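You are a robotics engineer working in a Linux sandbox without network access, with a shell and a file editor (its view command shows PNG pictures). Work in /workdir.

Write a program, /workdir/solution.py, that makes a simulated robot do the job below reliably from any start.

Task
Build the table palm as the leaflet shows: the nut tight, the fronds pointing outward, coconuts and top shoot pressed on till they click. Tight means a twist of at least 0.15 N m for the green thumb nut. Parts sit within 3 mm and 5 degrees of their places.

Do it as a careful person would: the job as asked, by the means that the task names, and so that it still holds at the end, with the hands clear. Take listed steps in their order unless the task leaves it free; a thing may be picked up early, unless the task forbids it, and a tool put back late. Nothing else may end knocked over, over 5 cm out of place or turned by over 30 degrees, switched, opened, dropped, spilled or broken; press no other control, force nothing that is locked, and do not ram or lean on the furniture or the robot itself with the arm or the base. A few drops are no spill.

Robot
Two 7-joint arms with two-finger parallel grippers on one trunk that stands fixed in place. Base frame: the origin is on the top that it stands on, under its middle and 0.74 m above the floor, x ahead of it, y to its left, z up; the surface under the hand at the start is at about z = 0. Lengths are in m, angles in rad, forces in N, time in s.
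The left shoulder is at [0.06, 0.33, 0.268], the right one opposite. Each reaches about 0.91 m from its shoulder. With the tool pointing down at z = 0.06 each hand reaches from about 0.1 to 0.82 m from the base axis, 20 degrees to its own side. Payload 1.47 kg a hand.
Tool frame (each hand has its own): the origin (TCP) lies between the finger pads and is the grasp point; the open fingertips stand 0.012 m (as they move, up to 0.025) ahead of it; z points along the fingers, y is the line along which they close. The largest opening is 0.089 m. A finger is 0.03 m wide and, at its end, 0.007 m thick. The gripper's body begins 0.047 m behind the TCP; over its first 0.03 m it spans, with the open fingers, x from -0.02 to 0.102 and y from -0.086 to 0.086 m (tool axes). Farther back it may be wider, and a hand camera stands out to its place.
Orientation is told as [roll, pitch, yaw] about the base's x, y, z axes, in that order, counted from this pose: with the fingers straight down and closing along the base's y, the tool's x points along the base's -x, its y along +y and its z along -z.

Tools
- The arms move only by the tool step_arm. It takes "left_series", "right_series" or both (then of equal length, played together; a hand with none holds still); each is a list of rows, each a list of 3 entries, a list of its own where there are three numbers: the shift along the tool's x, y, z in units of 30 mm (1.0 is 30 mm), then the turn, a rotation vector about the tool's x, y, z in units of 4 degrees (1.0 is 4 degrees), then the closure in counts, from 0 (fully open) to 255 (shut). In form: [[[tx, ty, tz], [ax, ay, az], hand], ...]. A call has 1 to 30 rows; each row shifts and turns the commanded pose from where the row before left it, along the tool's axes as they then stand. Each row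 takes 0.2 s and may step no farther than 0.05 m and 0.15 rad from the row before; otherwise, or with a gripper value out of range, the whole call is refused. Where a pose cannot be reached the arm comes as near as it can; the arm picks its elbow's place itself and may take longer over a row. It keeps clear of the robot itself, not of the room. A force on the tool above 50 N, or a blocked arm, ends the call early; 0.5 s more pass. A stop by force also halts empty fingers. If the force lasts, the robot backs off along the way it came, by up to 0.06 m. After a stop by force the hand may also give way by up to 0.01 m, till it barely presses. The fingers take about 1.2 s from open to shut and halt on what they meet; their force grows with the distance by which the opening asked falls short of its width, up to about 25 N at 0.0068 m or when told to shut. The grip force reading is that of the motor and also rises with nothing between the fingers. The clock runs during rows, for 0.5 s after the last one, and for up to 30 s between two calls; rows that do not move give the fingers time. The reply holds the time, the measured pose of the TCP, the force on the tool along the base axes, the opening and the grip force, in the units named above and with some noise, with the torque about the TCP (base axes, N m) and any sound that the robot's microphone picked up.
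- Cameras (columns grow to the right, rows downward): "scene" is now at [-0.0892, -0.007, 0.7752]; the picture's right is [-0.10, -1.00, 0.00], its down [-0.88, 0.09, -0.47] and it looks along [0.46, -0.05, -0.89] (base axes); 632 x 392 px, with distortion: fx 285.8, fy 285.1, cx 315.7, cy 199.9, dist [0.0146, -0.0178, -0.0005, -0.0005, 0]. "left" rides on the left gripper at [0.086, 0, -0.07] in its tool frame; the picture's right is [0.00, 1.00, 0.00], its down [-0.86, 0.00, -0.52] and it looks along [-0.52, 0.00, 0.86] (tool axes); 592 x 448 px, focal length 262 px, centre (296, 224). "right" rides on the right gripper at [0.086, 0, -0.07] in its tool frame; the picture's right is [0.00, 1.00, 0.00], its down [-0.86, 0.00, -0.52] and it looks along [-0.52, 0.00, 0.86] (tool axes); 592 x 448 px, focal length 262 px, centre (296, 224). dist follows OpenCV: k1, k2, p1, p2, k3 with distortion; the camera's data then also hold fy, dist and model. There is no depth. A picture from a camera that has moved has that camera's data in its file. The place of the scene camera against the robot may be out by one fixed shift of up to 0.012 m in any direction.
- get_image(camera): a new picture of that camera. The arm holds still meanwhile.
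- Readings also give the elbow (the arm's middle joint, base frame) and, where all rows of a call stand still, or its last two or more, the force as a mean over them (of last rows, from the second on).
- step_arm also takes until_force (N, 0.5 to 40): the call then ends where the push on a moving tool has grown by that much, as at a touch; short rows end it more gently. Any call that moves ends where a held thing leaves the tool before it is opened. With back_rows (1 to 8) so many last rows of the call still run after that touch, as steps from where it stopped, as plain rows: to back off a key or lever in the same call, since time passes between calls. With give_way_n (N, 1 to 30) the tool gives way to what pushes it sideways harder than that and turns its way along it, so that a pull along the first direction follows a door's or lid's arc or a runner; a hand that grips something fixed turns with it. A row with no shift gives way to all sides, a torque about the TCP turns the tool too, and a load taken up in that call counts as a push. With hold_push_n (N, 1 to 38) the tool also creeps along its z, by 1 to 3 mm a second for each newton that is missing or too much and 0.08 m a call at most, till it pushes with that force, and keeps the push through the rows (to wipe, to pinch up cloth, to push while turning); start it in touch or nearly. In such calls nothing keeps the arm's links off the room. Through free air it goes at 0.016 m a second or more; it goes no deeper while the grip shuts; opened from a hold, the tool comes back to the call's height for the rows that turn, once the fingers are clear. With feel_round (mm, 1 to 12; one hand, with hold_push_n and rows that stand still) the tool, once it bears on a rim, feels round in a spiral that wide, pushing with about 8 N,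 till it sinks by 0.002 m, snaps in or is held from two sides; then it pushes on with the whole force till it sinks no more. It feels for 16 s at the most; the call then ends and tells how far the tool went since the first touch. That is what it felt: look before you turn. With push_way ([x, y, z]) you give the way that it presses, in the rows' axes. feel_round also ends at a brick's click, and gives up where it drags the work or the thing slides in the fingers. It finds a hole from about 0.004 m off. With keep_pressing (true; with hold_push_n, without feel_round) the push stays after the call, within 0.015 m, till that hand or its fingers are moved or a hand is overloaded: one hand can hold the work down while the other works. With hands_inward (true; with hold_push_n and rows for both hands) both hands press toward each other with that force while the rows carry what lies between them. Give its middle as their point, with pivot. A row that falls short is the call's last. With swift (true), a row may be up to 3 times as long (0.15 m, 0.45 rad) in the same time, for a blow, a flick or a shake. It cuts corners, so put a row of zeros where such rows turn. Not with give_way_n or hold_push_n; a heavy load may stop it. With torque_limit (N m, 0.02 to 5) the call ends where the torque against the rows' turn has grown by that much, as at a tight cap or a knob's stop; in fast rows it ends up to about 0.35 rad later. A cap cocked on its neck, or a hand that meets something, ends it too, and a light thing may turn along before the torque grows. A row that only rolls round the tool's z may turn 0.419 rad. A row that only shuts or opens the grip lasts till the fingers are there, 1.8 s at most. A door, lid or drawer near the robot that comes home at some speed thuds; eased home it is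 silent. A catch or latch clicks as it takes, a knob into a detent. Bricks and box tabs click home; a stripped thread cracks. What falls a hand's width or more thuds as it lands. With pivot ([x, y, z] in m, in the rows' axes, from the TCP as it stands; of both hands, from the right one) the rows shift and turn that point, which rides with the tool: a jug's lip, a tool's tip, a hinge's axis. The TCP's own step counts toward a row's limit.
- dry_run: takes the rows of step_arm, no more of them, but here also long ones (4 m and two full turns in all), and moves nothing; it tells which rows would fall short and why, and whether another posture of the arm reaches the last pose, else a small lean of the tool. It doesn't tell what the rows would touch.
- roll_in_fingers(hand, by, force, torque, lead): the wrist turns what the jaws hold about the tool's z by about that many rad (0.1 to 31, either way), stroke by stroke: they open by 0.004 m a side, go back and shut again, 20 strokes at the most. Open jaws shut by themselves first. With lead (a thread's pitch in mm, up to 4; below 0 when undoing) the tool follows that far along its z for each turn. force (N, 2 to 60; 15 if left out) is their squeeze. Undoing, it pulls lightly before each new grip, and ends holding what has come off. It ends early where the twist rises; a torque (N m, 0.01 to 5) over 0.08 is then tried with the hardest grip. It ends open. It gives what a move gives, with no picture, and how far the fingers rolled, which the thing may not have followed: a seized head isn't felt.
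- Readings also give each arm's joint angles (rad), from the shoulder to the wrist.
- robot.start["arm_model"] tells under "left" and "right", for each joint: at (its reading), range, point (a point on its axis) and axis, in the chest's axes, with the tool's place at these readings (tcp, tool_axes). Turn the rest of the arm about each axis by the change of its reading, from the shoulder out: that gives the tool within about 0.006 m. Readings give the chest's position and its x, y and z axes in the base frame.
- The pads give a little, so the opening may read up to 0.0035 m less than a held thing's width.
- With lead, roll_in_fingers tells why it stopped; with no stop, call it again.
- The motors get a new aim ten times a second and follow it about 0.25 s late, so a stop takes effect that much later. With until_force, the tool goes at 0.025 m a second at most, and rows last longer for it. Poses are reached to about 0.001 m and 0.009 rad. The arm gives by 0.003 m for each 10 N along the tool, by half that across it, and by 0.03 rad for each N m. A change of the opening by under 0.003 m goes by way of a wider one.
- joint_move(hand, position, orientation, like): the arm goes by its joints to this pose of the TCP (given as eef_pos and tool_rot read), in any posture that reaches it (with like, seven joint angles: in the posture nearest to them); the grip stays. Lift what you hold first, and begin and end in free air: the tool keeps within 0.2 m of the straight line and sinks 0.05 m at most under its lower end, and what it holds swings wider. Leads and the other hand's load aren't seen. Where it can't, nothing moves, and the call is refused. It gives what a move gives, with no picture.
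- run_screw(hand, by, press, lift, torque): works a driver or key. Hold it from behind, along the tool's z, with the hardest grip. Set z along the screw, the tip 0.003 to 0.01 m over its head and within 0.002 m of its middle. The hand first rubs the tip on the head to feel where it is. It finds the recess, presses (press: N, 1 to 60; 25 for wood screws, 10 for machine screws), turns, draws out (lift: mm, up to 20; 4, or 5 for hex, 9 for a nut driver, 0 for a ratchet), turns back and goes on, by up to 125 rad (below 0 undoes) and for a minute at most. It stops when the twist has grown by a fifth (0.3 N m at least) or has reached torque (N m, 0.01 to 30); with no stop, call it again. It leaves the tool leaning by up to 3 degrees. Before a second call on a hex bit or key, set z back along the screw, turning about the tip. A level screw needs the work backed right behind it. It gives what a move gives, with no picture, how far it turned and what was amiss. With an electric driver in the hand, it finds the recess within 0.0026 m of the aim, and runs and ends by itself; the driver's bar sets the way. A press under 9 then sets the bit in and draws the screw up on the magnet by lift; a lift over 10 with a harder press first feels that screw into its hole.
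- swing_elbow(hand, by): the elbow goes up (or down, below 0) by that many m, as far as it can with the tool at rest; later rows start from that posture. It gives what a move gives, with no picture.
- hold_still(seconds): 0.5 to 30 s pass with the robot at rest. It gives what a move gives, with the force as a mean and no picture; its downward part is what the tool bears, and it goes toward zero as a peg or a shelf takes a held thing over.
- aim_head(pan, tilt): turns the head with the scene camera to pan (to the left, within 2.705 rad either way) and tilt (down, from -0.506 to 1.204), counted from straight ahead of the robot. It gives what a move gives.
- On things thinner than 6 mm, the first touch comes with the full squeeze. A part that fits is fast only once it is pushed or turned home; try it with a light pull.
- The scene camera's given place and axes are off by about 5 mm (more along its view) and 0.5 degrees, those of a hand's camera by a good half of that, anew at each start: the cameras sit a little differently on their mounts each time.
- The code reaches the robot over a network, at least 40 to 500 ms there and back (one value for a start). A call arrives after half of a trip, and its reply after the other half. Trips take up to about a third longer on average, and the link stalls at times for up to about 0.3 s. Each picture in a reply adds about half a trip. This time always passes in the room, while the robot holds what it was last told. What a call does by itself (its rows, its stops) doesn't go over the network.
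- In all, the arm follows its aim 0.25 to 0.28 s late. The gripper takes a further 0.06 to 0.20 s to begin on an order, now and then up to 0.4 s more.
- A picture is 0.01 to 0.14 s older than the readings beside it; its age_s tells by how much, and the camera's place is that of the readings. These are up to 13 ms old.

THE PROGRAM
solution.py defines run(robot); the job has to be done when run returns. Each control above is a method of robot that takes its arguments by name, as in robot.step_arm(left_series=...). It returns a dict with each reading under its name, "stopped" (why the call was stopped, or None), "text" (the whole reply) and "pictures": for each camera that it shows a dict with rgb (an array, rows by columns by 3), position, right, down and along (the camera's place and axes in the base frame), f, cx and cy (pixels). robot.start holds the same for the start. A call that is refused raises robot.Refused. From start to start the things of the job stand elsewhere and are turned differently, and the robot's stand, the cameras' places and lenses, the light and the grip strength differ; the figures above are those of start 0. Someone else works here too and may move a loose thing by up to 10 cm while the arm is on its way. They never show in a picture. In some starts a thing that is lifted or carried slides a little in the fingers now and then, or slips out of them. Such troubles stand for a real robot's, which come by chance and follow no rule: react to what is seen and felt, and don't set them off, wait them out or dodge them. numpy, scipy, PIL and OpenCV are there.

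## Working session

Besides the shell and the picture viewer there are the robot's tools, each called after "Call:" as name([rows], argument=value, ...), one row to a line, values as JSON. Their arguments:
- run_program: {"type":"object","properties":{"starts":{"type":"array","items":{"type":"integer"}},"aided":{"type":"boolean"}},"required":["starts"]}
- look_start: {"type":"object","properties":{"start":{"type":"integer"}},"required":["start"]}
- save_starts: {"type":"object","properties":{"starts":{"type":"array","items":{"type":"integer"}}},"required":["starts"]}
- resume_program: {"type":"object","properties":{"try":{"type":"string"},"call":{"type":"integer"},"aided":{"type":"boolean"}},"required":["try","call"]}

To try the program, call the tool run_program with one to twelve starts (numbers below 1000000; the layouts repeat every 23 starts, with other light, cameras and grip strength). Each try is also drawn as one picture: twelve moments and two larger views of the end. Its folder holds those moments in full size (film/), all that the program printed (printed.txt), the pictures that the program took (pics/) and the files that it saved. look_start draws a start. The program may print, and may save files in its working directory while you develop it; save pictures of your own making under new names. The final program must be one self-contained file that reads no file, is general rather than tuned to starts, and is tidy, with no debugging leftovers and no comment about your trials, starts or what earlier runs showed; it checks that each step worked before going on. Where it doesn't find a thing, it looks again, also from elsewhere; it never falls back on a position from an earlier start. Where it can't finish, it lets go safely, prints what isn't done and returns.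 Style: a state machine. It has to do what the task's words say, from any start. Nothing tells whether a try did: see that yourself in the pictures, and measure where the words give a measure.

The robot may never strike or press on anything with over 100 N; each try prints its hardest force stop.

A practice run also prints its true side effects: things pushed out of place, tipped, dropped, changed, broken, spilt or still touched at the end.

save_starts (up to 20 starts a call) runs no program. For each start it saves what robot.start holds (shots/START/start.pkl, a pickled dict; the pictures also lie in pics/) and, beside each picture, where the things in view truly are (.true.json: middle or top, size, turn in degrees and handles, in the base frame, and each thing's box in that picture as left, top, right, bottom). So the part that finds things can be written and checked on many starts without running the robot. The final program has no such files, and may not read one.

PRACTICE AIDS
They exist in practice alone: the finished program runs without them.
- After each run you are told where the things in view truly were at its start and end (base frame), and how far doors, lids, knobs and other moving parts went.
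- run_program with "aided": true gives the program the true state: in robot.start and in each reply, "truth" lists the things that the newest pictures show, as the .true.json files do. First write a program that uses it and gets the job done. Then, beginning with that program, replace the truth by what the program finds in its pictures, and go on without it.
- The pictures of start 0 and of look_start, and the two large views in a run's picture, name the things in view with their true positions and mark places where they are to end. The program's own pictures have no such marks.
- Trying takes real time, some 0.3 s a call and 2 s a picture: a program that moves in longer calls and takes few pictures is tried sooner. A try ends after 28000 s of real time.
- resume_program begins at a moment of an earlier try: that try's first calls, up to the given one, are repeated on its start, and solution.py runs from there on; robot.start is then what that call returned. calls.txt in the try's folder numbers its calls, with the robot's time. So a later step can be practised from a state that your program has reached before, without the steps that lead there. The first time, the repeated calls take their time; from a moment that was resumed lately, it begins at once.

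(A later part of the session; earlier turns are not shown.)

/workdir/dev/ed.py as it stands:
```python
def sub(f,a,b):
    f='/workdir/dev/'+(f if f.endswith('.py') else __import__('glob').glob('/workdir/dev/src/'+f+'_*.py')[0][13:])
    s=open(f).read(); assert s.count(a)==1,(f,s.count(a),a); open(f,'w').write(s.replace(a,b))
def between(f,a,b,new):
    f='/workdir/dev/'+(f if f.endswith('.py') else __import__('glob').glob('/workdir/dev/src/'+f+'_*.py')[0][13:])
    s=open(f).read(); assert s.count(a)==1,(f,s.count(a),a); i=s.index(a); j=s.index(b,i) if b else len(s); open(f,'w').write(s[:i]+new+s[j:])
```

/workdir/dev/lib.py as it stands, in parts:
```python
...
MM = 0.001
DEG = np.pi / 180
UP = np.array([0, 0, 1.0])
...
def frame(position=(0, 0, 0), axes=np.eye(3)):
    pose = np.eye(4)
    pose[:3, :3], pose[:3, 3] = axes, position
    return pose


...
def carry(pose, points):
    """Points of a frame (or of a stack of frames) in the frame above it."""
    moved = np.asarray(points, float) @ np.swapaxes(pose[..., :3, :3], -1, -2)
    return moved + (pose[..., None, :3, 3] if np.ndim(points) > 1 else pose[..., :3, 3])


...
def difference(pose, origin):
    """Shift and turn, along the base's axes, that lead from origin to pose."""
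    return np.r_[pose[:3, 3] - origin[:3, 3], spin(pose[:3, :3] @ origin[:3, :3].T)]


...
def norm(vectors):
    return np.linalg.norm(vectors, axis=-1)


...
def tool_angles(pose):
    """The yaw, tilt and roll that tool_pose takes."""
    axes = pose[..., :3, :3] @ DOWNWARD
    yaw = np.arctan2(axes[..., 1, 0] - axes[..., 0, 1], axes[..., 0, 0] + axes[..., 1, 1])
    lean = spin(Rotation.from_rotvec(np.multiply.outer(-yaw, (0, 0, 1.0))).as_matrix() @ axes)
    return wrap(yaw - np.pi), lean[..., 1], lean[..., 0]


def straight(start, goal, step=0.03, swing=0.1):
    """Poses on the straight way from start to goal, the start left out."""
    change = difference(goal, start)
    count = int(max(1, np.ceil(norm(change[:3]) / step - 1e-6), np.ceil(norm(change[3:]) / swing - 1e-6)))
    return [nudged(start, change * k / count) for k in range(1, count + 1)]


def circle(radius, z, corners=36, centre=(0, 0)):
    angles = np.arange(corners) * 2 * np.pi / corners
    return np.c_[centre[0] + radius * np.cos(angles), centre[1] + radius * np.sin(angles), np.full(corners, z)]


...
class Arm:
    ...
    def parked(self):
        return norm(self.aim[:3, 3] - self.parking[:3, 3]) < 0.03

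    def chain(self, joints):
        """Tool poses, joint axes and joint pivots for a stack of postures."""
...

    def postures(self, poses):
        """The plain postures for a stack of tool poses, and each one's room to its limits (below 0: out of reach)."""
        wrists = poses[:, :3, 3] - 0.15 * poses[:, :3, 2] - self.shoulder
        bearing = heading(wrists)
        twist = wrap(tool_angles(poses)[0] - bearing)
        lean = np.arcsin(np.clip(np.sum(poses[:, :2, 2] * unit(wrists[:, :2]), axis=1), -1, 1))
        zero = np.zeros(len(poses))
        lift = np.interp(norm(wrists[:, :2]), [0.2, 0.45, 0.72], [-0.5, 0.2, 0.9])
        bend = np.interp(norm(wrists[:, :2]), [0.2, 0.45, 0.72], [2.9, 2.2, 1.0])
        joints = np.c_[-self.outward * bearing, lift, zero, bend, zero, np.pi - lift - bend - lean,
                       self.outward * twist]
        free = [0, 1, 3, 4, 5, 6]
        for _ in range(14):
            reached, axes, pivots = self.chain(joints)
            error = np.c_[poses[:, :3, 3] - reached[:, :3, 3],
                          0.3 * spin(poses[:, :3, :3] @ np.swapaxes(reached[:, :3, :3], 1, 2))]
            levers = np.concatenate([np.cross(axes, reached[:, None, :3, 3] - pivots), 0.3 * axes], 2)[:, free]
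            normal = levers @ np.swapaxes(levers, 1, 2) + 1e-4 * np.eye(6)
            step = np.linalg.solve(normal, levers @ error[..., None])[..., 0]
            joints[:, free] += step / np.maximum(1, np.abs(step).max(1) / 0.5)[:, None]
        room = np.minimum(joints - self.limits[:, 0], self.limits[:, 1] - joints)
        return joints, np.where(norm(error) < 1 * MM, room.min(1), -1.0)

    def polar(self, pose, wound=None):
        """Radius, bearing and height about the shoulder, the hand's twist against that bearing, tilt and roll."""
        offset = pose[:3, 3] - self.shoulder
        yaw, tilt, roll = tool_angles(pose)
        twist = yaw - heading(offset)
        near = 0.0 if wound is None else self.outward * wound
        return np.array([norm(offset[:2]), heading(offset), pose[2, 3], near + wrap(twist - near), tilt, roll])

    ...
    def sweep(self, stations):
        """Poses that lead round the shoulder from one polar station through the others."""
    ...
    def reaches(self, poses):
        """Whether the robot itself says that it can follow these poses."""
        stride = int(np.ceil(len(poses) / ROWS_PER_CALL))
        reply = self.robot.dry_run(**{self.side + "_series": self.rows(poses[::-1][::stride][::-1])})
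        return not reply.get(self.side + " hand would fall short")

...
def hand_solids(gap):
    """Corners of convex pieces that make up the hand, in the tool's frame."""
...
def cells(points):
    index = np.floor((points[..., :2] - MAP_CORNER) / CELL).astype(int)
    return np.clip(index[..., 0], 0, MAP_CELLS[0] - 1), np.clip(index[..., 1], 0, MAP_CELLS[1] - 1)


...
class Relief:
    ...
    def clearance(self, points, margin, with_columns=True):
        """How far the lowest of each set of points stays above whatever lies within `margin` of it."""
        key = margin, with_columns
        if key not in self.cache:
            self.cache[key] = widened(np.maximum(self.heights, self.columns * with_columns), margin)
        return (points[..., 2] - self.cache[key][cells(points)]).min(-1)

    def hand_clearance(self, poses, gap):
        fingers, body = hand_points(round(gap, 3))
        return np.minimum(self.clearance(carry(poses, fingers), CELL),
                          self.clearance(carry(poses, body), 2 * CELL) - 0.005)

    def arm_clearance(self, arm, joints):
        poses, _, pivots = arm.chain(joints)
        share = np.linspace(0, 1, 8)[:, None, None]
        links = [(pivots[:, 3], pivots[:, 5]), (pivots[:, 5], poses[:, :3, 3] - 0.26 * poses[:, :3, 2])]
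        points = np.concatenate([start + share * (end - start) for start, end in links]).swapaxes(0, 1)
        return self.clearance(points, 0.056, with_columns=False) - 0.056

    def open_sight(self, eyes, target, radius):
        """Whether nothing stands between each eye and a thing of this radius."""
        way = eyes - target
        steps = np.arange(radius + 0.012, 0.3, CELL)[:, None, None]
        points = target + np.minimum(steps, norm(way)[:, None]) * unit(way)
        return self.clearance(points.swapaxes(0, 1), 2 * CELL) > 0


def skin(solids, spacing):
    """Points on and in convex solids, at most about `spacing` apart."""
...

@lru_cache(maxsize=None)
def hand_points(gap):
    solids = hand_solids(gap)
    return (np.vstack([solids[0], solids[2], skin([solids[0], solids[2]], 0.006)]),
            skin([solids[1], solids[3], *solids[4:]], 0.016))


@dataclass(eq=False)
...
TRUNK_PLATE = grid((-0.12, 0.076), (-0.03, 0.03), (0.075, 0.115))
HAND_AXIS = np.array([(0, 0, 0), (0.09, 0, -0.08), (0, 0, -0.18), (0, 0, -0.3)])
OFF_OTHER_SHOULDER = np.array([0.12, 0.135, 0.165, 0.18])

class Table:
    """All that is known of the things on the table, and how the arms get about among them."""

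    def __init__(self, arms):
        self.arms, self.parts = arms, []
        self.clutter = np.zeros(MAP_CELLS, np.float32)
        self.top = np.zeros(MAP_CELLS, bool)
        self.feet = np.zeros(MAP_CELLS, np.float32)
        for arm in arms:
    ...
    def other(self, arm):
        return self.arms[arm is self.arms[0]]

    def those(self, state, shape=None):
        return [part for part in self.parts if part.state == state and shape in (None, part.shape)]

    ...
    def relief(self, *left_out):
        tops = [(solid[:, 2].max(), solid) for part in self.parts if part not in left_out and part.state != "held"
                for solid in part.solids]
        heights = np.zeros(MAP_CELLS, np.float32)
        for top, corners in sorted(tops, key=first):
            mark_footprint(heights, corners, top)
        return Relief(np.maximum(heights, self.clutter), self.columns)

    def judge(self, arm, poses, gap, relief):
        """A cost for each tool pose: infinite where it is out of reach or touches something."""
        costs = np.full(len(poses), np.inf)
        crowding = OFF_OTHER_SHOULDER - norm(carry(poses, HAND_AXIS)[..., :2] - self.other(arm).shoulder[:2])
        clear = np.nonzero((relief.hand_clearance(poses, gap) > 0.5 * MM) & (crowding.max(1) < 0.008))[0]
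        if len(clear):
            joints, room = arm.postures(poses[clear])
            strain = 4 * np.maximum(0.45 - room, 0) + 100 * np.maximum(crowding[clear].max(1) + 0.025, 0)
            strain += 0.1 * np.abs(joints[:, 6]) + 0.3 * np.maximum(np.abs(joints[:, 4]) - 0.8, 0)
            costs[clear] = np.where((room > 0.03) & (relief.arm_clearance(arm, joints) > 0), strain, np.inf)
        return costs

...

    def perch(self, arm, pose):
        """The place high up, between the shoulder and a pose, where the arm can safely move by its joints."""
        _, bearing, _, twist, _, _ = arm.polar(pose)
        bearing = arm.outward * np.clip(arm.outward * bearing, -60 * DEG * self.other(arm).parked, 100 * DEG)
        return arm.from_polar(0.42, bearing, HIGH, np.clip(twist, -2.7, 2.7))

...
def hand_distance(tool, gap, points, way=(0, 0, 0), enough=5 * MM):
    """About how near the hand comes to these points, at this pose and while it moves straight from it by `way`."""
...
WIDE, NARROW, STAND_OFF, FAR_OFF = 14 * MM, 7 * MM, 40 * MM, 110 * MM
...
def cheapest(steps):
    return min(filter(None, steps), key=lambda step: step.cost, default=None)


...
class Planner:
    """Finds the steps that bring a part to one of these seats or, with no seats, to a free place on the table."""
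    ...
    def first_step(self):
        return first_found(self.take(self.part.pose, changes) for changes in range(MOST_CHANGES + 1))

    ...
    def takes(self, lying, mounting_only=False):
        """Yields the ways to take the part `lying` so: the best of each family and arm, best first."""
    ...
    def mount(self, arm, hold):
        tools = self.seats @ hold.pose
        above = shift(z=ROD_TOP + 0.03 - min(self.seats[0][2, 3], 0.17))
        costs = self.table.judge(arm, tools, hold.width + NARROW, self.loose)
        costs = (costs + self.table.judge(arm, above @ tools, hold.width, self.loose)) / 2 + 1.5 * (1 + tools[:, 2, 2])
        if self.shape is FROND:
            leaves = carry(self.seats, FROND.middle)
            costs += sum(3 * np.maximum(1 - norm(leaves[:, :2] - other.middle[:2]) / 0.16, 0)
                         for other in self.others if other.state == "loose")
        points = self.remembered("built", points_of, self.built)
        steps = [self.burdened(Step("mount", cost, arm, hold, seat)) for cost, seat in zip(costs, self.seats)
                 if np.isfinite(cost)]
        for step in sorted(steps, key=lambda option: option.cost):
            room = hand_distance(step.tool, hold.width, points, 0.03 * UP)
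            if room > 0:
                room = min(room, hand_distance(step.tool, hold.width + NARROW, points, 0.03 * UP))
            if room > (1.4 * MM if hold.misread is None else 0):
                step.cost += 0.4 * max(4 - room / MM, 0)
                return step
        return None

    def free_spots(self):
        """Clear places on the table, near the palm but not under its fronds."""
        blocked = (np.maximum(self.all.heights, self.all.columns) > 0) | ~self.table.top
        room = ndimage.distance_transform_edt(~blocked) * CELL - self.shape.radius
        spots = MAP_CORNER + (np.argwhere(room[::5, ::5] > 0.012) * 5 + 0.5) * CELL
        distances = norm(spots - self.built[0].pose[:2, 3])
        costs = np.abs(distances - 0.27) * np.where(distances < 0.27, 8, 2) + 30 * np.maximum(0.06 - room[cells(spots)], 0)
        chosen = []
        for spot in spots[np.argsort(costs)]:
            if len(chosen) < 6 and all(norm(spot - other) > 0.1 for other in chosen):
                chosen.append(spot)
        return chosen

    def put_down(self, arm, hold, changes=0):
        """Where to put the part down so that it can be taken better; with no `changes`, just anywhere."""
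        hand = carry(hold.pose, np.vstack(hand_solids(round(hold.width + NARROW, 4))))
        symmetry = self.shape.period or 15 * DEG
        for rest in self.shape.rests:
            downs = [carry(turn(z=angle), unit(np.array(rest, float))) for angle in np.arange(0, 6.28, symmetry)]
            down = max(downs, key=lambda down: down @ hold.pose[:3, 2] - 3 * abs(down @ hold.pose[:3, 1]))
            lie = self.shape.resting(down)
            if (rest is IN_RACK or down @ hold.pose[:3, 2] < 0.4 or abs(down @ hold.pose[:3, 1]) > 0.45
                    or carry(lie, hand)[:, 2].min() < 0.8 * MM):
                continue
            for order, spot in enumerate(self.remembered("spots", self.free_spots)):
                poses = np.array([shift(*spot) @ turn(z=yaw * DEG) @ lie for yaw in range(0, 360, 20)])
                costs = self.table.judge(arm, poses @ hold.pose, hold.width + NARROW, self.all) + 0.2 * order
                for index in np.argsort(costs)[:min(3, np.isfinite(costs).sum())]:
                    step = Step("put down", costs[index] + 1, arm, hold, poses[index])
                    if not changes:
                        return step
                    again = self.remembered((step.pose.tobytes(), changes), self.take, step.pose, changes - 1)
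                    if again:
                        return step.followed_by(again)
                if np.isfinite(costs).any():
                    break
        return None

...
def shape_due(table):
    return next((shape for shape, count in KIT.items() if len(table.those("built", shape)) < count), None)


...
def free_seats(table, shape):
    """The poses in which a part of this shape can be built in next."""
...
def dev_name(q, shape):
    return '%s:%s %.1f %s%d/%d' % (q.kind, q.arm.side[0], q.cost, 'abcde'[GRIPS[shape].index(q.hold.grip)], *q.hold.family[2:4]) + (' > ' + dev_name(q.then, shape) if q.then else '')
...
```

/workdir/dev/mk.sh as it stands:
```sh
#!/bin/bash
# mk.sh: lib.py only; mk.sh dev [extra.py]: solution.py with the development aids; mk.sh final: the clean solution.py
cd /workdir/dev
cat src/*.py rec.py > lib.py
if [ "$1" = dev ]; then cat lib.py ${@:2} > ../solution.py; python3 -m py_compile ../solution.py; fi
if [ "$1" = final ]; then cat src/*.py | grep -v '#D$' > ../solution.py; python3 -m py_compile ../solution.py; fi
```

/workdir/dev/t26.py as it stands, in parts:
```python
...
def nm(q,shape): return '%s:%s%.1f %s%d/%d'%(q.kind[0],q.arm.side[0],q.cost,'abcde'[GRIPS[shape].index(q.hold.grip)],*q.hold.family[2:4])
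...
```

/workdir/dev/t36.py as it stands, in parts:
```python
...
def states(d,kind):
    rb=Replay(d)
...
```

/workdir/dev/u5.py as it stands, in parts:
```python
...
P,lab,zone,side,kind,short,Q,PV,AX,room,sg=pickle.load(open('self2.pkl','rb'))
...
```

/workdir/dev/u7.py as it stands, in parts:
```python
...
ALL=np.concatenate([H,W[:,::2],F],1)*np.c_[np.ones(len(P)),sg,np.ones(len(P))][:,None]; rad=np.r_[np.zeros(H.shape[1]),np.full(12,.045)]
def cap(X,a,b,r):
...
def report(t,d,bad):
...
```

```bash
cd /workdir/dev; export OMP_NUM_THREADS=1 OPENBLAS_NUM_THREADS=1; sed -i '/^f=lambda/,$d' u7.py; cat > u8.py <<'E'
from u7 import *
m=(zone!='own')&(lab!=2)&(kind!='none')&(room>0)&(norm(P[:,:2,3]-oth)>.2)
for x in ([-.06,-.11,.8,.02],[-.1,-.1,.8,.02],[-.1,-.1,.8,.04],[-.1,-.15,.8,.04],[-.08,-.2,.8,.04]):
    d=(cap(ALL[m],(x[0],0,.1),(x[1],0,x[2]),x[3])-rad).min(1); print(x); report('mast',d,lab[m]==1)
E
python3 u8.py; sed -n 1,30p src/g_terrain.py | grep -nE "CELL|MAP_"; cat t26.py
```

```text
225
[-0.06, -0.11, 0.8, 0.02]
mast bad 39 ok 1923
  -10: miss 17, lose 58  -5: miss 14, lose 67  +0: miss 10, lose 76  +5: miss 9, lose 82  +10: miss 5, lose 96  +20: miss 3, lose 131
[-0.1, -0.1, 0.8, 0.02]
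mast bad 39 ok 1923
  -10: miss 26, lose 33  -5: miss 24, lose 48  +0: miss 20, lose 52  +5: miss 15, lose 55  +10: miss 14, lose 66  +20: miss 11, lose 97
[-0.1, -0.1, 0.8, 0.04]
mast bad 39 ok 1923
  -10: miss 14, lose 66  -5: miss 14, lose 87  +0: miss 11, lose 97  +5: miss 9, lose 113  +10: miss 5, lose 137  +20: miss 4, lose 186
[-0.1, -0.15, 0.8, 0.04]
mast bad 39 ok 1923
  -10: miss 24, lose 39  -5: miss 21, lose 46  +0: miss 20, lose 56  +5: miss 16, lose 75  +10: miss 10, lose 89  +20: miss 7, lose 118
[-0.08, -0.2, 0.8, 0.04]
mast bad 39 ok 1923
  -10: miss 30, lose 35  -5: miss 26, lose 46  +0: miss 22, lose 54  +5: miss 18, lose 65  +10: miss 16, lose 77  +20: miss 8, lose 101
4:CELL = 4 * MM
5:MAP_CORNER = np.array([-0.4, -1.15])
6:MAP_CELLS = (400, 575)
10:    index = np.floor((points[..., :2] - MAP_CORNER) / CELL).astype(int)
11:    return np.clip(index[..., 0], 0, MAP_CELLS[0] - 1), np.clip(index[..., 1], 0, MAP_CELLS[1] - 1)
15:    outline = cv2.convexHull((((points[:, :2] - MAP_CORNER) / CELL - 0.5)[:, ::-1] * 16).astype(np.int32))
21:    return widened(mark_footprint(np.zeros(MAP_CELLS, np.uint8), points), margin) > 0
25:    size = 2 * int(round(margin / CELL)) + 1
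from lib import *
import lib
SH={k.name:k for k in KIT}
lib.log=lambda *a:None
def load(s):
    rb=Replay(__import__('glob').glob('../runs/0[01][89]_start%d'%s)[0]); J=Job(rb); T=J.table
    P,T.clutter=pickle.load(open('lay/lay%d.pkl'%s,'rb')); T.parts=[Part(SH[n],p,confirmed=True) for n,p in P]; T.top=footprint(np.array([p.middle for p in T.parts]),.04)
    base=T.those('loose',BASE)[0]; base.state='built'; base.pose=shift(*base.pose[:2,3]); J.palm='seen'; J.inspected=True; return J
def nm(q,shape): return '%s:%s%.1f %s%d/%d'%(q.kind[0],q.arm.side[0],q.cost,'abcde'[GRIPS[shape].index(q.hold.grip)],*q.hold.family[2:4])
if __name__=='__main__':
  for s in map(int,sys.argv[1:]):
    J=load(s); T=J.table; out=[]; t=time.time()
    for rnd in range(40):
        t1=time.time(); st=J.choose()
        if st.__name__=='survey': out.append('MISSING '+shape_due(T).name); T.parts.append(Part(shape_due(T),free_seats(T,shape_due(T))[0],'built')); continue
        if st.__name__!='locate': break
        p=J.part; shape=p.shape; q=J.step or Planner(T,p,J.seats).first_step(); tl=angle_between(p.pose[:3,2],UP)/DEG
        if not q:
            out.append('%s NONE %s t%d %.0fs'%(shape.name.upper(),(p.middle[:2]*1000).round(),tl,time.time()-t1)); p.pose=J.seats[0]; p.state='built'; continue
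        txt=[nm(q,shape)]; c0=q.cost; J.arm=q.arm
        while q and q.kind in('take','hand over') and len(txt)<6:
            p.state='held'; q=Planner(T,p,J.seats).next_step(q.arm,q.hold); txt.append(nm(q,shape) if q else 'LOST')
        if not q: p.pose=J.seats[0]; p.state='built'
        else: p.pose=q.pose; p.state='built' if q.kind=='mount' else 'loose'
        if len(txt)>2 or p.state=='loose' or c0>3.5 or not q: out.append('%s %s t%d %.0fs'%(shape.name[:2],' '.join(txt),tl,time.time()-t1))
    print(s,'%.0fs'%(time.time()-t),st.__name__,' | '.join(out),flush=True)
```

```bash
cd /workdir/dev; export OMP_NUM_THREADS=1 OPENBLAS_NUM_THREADS=1; cat > p3.py <<'E'
from ed import *
sub('a','''def circle(radius''','''def distance_to_segment(points, start, end):
    way = np.subtract(end, start)
    return norm(points - start - np.clip((points - start) @ way / (way @ way), 0, 1)[..., None] * way)


def circle(radius''')
sub('b','''    def postures(self''','''    def links(self, joints):
        """Points along the forearm and the wrist, for a stack of postures."""
        poses, _, pivots = self.chain(joints)
        share = np.linspace(0, 1, 8)[:, None, None]
        spans = [(pivots[:, 3], pivots[:, 5]), (pivots[:, 5], poses[:, :3, 3] - 0.25 * poses[:, :3, 2])]
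        return np.concatenate([start + share * (end - start) for start, end in spans]).swapaxes(0, 1)

    def postures(self''')
between('g','    def arm_clearance','    def open_sight','''    def arm_clearance(self, links):
        return self.clearance(links, 0.056, with_columns=False) - 0.056

''')
sub('g','''@lru_cache(maxsize=None)
def hand_points''','''@lru_cache(maxsize=None)
def hand_outline(gap):
    return np.vstack(hand_solids(gap) + [skin(hand_solids(gap), 0.035)])


@lru_cache(maxsize=None)
def hand_points''')
between('h','HAND_AXIS =','class Table','''LINK_RADIUS = 0.045
# What a hand keeps off, as ends and radius: for the left arm, from its own shoulder's foot or from the parked arm's.
OWN_FOOT = [((0, 0, 0), (0, 0, 0.163), 0.085), ((0, 0, 0), (0, 0, 0.3), 0.072)]
PARKED_ARM = [((0, 0, 0), (0, 0, 0.6), 0.081), ((0.062, 0.03, 0.273), (0.055, 0.031, 0.382), 0.071)]
MAST = [((-0.06, 0, 0.1), (-0.11, 0, 0.8), 0.025)]


''')
between('h','    def judge','    def perch','''    def elbow_room(self, arm, poses, links, gap):
        """How far the hand and the links stay off the rest of the robot, the other arm parked."""
        hand, room = carry(poses, hand_outline(round(gap, 2))), np.full(len(poses), 0.1)
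        for capsules, foot in ((OWN_FOOT, arm.shoulder), (PARKED_ARM, self.other(arm).shoulder), (MAST, np.zeros(3))):
            for points, girth in [(hand, 0)] + [(links, LINK_RADIUS)] * (capsules is not OWN_FOOT):
                local = (points - foot * (1, 1, 0)) * (1, arm.outward, 1)
                near = norm(local[..., :2]).min(1) < 0.25
                for start, end, radius in capsules if near.any() else ():
                    room[near] = np.minimum(room[near], distance_to_segment(local[near], start, end).min(1) - radius - girth)
        return room

    def judge(self, arm, poses, gap, relief):
        """A cost for each tool pose: infinite where it is out of reach or touches something."""
        costs = np.full(len(poses), np.inf)
        clear = np.nonzero(relief.hand_clearance(poses, gap) > 0.5 * MM)[0]
        if len(clear):
            joints, room = arm.postures(poses[clear])
            clear, joints, room = clear[room > 0.03], joints[room > 0.03], room[room > 0.03]
        if len(clear):
            links = arm.links(joints)
            crowding = -self.elbow_room(arm, poses[clear], links, gap)
            strain = 4 * np.maximum(0.45 - room, 0) + 120 * np.maximum(crowding + 0.02, 0)
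            strain += 0.1 * np.abs(joints[:, 6]) + 0.3 * np.maximum(np.abs(joints[:, 4]) - 0.8, 0)
            costs[clear] = np.where((crowding < 0) & (relief.arm_clearance(links) > 0), strain, np.inf)
        return costs

    def lifted(self, arm, poses, points, relief, level):
        """The poses raised to pass over everything (`level`: with no dip or slope), and how well the arm can take them."""
        line = poses[:, 2, 3].copy()
        needed = line - relief.clearance(carry(poses, points), 0.016) + 0.016
        for _ in range(3):
            needed = ndimage.maximum_filter1d(needed, 3)
            floor = np.maximum(needed, min(line[0], line[-1]) if level else line)
            poses[:, 2, 3] = np.minimum(np.maximum.accumulate(floor), np.maximum.accumulate(floor[::-1])[::-1])
            joints, room = arm.postures(poses)
            links = arm.links(joints)
            lacking = np.maximum(-relief.arm_clearance(links), 0)
            if lacking.max() < 2 * MM and poses[:, 2, 3].max() < 0.55:
                return poses, min(room.min(), 10 * self.elbow_room(arm, poses, links, arm.gap).min())
            needed = np.where(lacking > 0, poses[:, 2, 3] + lacking + 5 * MM, needed)
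        return poses, -np.inf

    def route(self, arm, goal, relief, load=None):
        """Poses that lead up, over everything and straight down to goal, or None. `load`: held points, tool frame."""
        points = np.vstack(hand_points(round(arm.gap, 2)) + (() if load is None else (load,)))
        start, end = arm.polar(arm.aim, arm.joints[6]), arm.polar(goal, arm.postures(goal[None])[0][0, 6])
        detours = [[np.r_[radius, station[1:4], lean * station[4:]] for station in (start, end)]
                   for radius, lean in ((0.42, 0), (0.3, 1), (0.3, 0), (0.55, 1), (0.23, 1), (0.23, 0))]
        awkward = []
        for detour in [[]] + detours:
            poses = np.array([arm.aim] + arm.sweep([start, *detour, end]))
            poses, ease = self.lifted(arm, poses, points, relief, load is not None)
            path = [arm.aim]
            for pose in [*poses, goal] if np.isfinite(ease) else ():
                if norm(difference(pose, path[-1])) > 1e-4:
                    path += straight(path[-1], pose, 0.045 if load is None else 0.035, 0.14)
            path = path[1:] or path
            if ease > 0 and arm.reaches(path):
                return path
            if -np.inf < ease <= 0:
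                awkward.append((-ease, path))
        return next((path for _, path in sorted(awkward, key=first)[:3] if arm.reaches(path)), None)

''')
sub('j','''30 * np.maximum(0.06 - room[cells(spots)], 0)
''','''30 * np.maximum(0.06 - room[cells(spots)], 0)
        costs += sum(15 * np.maximum(0.27 - norm(spots - arm.shoulder[:2]), 0) for arm in self.table.arms)
''')
E
python3 p3.py; ./mk.sh; cat > u9.py <<'E'
from t36 import *
from t26 import nm
d='/workdir/runs/'+sys.argv[1]
for n,J,v in states(d,'choose'):
    if n>=int(sys.argv[2]): break
T=J.table; shape=shape_due(T); seats=free_seats(T,shape)
for p in T.those('loose',shape):
    p.failures=[]; t=time.time(); pl=Planner(T,p,seats); q=pl.first_step(); print(p.shape.name,(p.middle*1000).round(),dev_name(q,shape) if q else None, q and (np.array(tool_angles(q.tool))/DEG).round(),'%.1fs'%(time.time()-t))
    for q in list(pl.takes(p.pose))[:8]: print('   ',nm(q,shape),(np.array(tool_angles(q.tool))/DEG).round())
E
python3 u9.py 022_start136 224; python3 u9.py 022_start134 418
```

```text
medium ring [167. 297.   8.] take:r 3.3 a-31/3 > mount:r 0.9 a-31/3 [ -6. -31.  -0.] 0.4s
    t:r2.4 b-30/0 [ -6. -30.  -0.]
    t:r2.5 a-31/3 [ -6. -31.  -0.]
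    t:l3.9 b-30/0 [ -6. -30.  -0.]
    t:l4.0 a-31/3 [ -6. -31.  -0.]
nut [214. 473.  10.] take:l 2.6 b-30/0 > put down:l 1.7 b-30/0 > take:l 0.7 a0/0 > mount:l 0.0 a0/0 [ 91. -30.   0.] 0.7s
    t:l0.9 b-30/0 [ 91. -30.   0.]
    t:l2.9 b-15/0 [ 91. -15.   0.]
    t:l1.2 b30/0 [-59.  30.  -0.]
    t:l3.2 b15/0 [-89.  15.  -0.]
```

```bash
cd /workdir/dev; export OMP_NUM_THREADS=1 OPENBLAS_NUM_THREADS=1; cat > p4.py <<'E'
from ed import *
between('j','''        for step in sorted(steps, key=lambda option: option.cost):
            room =''','    def free_spots','''        best = None
        for step in sorted(steps, key=lambda option: option.cost):
            if best and best.cost <= step.cost:
                break
            room = hand_distance(step.tool, hold.width, points, 0.03 * UP, 6 * MM)
            if room > 0:
                room = min(room, 1 * MM + hand_distance(step.tool, hold.width + NARROW, points, 0.03 * UP))
            if room > (2 * MM if hold.misread is None else 0.5 * MM):
                step.cost += 0.12 * (6 - room / MM) ** 2
                best = cheapest([best, step])
        return best

''')
sub('j','''                if np.isfinite(costs).any():
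                    break
''','''                if np.isfinite(costs).any() and (changes > 1 or order > 2):
                    break
''')
E
python3 p4.py; ./mk.sh; (timeout 280 python3 t26.py 46 48 49 50 54 56 60 68 70 74 75 > o1.txt 2>&1 &  timeout 280 python3 t26.py 76 78 80 81 82 84 85 86 87 88 89 90 > o2.txt 2>&1; wait); cat o1.txt o2.txt | cut -c1-900
```

```text
46 37s finish fr t:r7.7 c-180/0 h:l5.4 a-32/10 m:l1.6 a-32/10 t156 4s | fr t:r3.9 b0/0 m:r1.9 b0/0 t1 2s | fr t:r4.0 b0/0 m:r2.0 b0/0 t2 1s | fr t:l3.7 a-32/10 m:l2.3 a-32/10 t12 1s
48 42s finish fr t:l7.2 c75/-9 p:l4.6 c75/-9 t11 7s | fr t:l3.9 b0/0 m:l1.9 b0/0 t11 3s | fr t:l5.1 b0/0 m:l3.0 b0/0 t1 2s | fr t:l6.0 b0/0 m:l3.9 b0/0 t1 1s
49 24s finish fr t:l3.5 a32/-10 m:l1.8 a32/-10 t11 3s | fr t:l3.6 a-32/10 m:l1.6 a-32/10 t11 1s | fr t:l4.0 b0/0 m:l1.9 b0/0 t11 1s | fr t:l5.1 a32/-10 m:l3.0 a32/-10 t11 0s | FROND NONE [357. 617.] t67 0s
50 30s finish fr t:l4.6 c15/-9 p:l3.4 c15/-9 t11 5s | fr t:l4.0 b0/0 m:l1.6 b0/0 t12 4s | fr t:l5.1 b0/0 m:l3.0 b0/0 t1 0s
54 39s finish co t:l9.8 b120/0 p:l6.3 b120/0 t131 7s | co t:r5.2 b-75/0 p:r4.0 b-75/0 t90 4s | fr t:r4.0 b0/0 m:r2.0 b0/0 t3 1s | fr t:r4.1 b0/0 m:r2.0 b0/0 t1 1s
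56 36s finish fr t:l5.5 b0/0 m:l1.7 b0/0 t11 3s | fr t:l4.0 b0/0 m:l1.9 b0/0 t11 1s | FROND NONE [838. 387.] t12 1s | to t:r3.3 b-90/-9 h:l2.3 a0/0 m:l0.0 a0/0 t85 4s
60 35s finish fr t:l6.5 d0/0 h:r4.1 a32/-10 m:r1.7 a32/-10 t67 4s
76 43s finish fr t:r5.6 b0/0 m:r3.5 b0/0 t4 1s
78 44s finish fr t:r6.2 e-30/0 p:r4.1 e-30/0 t11 9s
80 31s finish fr t:r3.3 c-15/0 p:r3.1 c-15/0 t10 5s | fr t:l4.0 b0/0 m:l1.7 b0/0 t12 3s | fr t:l3.6 a-32/10 m:l2.2 a-32/10 t10 0s
81 40s finish fr t:r5.7 b0/0 m:r3.6 b0/0 t11 2s | fr t:r5.9 b0/0 m:r3.7 b0/0 t11 1s
82 43s finish me t:r5.4 a54/-9 m:r1.7 a54/-9 t0 0s | nu t:l2.5 b-30/0 p:l1.9 b-30/0 t0 1s | fr t:l4.7 c-45/0 p:l3.0 c-45/0 t15 8s | fr t:l4.7 b0/0 m:l2.5 b0/0 t0 3s | fr t:l5.1 a-32/10 m:l3.0 a-32/10 t13 1s | fr t:l5.9 b0/0 m:l3.9 b0/0 t10 1s
84 36s finish co t:l3.5 a-30/7 m:l1.7 a-30/7 t0 1s | fr t:l3.7 a32/-10 m:l2.8 a32/-10 t11 2s | fr t:l4.3 a-32/10 m:l3.4 a-32/10 t2 1s
85 37s finish nu t:r1.3 b-15/0 p:r1.0 b-15/0 t0 1s | fr t:r3.7 b0/0 m:r1.7 b0/0 t0 1s | fr t:r4.0 b0/0 m:r1.9 b0/0 t2 0s | fr t:r4.9 b0/0 m:r1.9 b0/0 t11 0s
```

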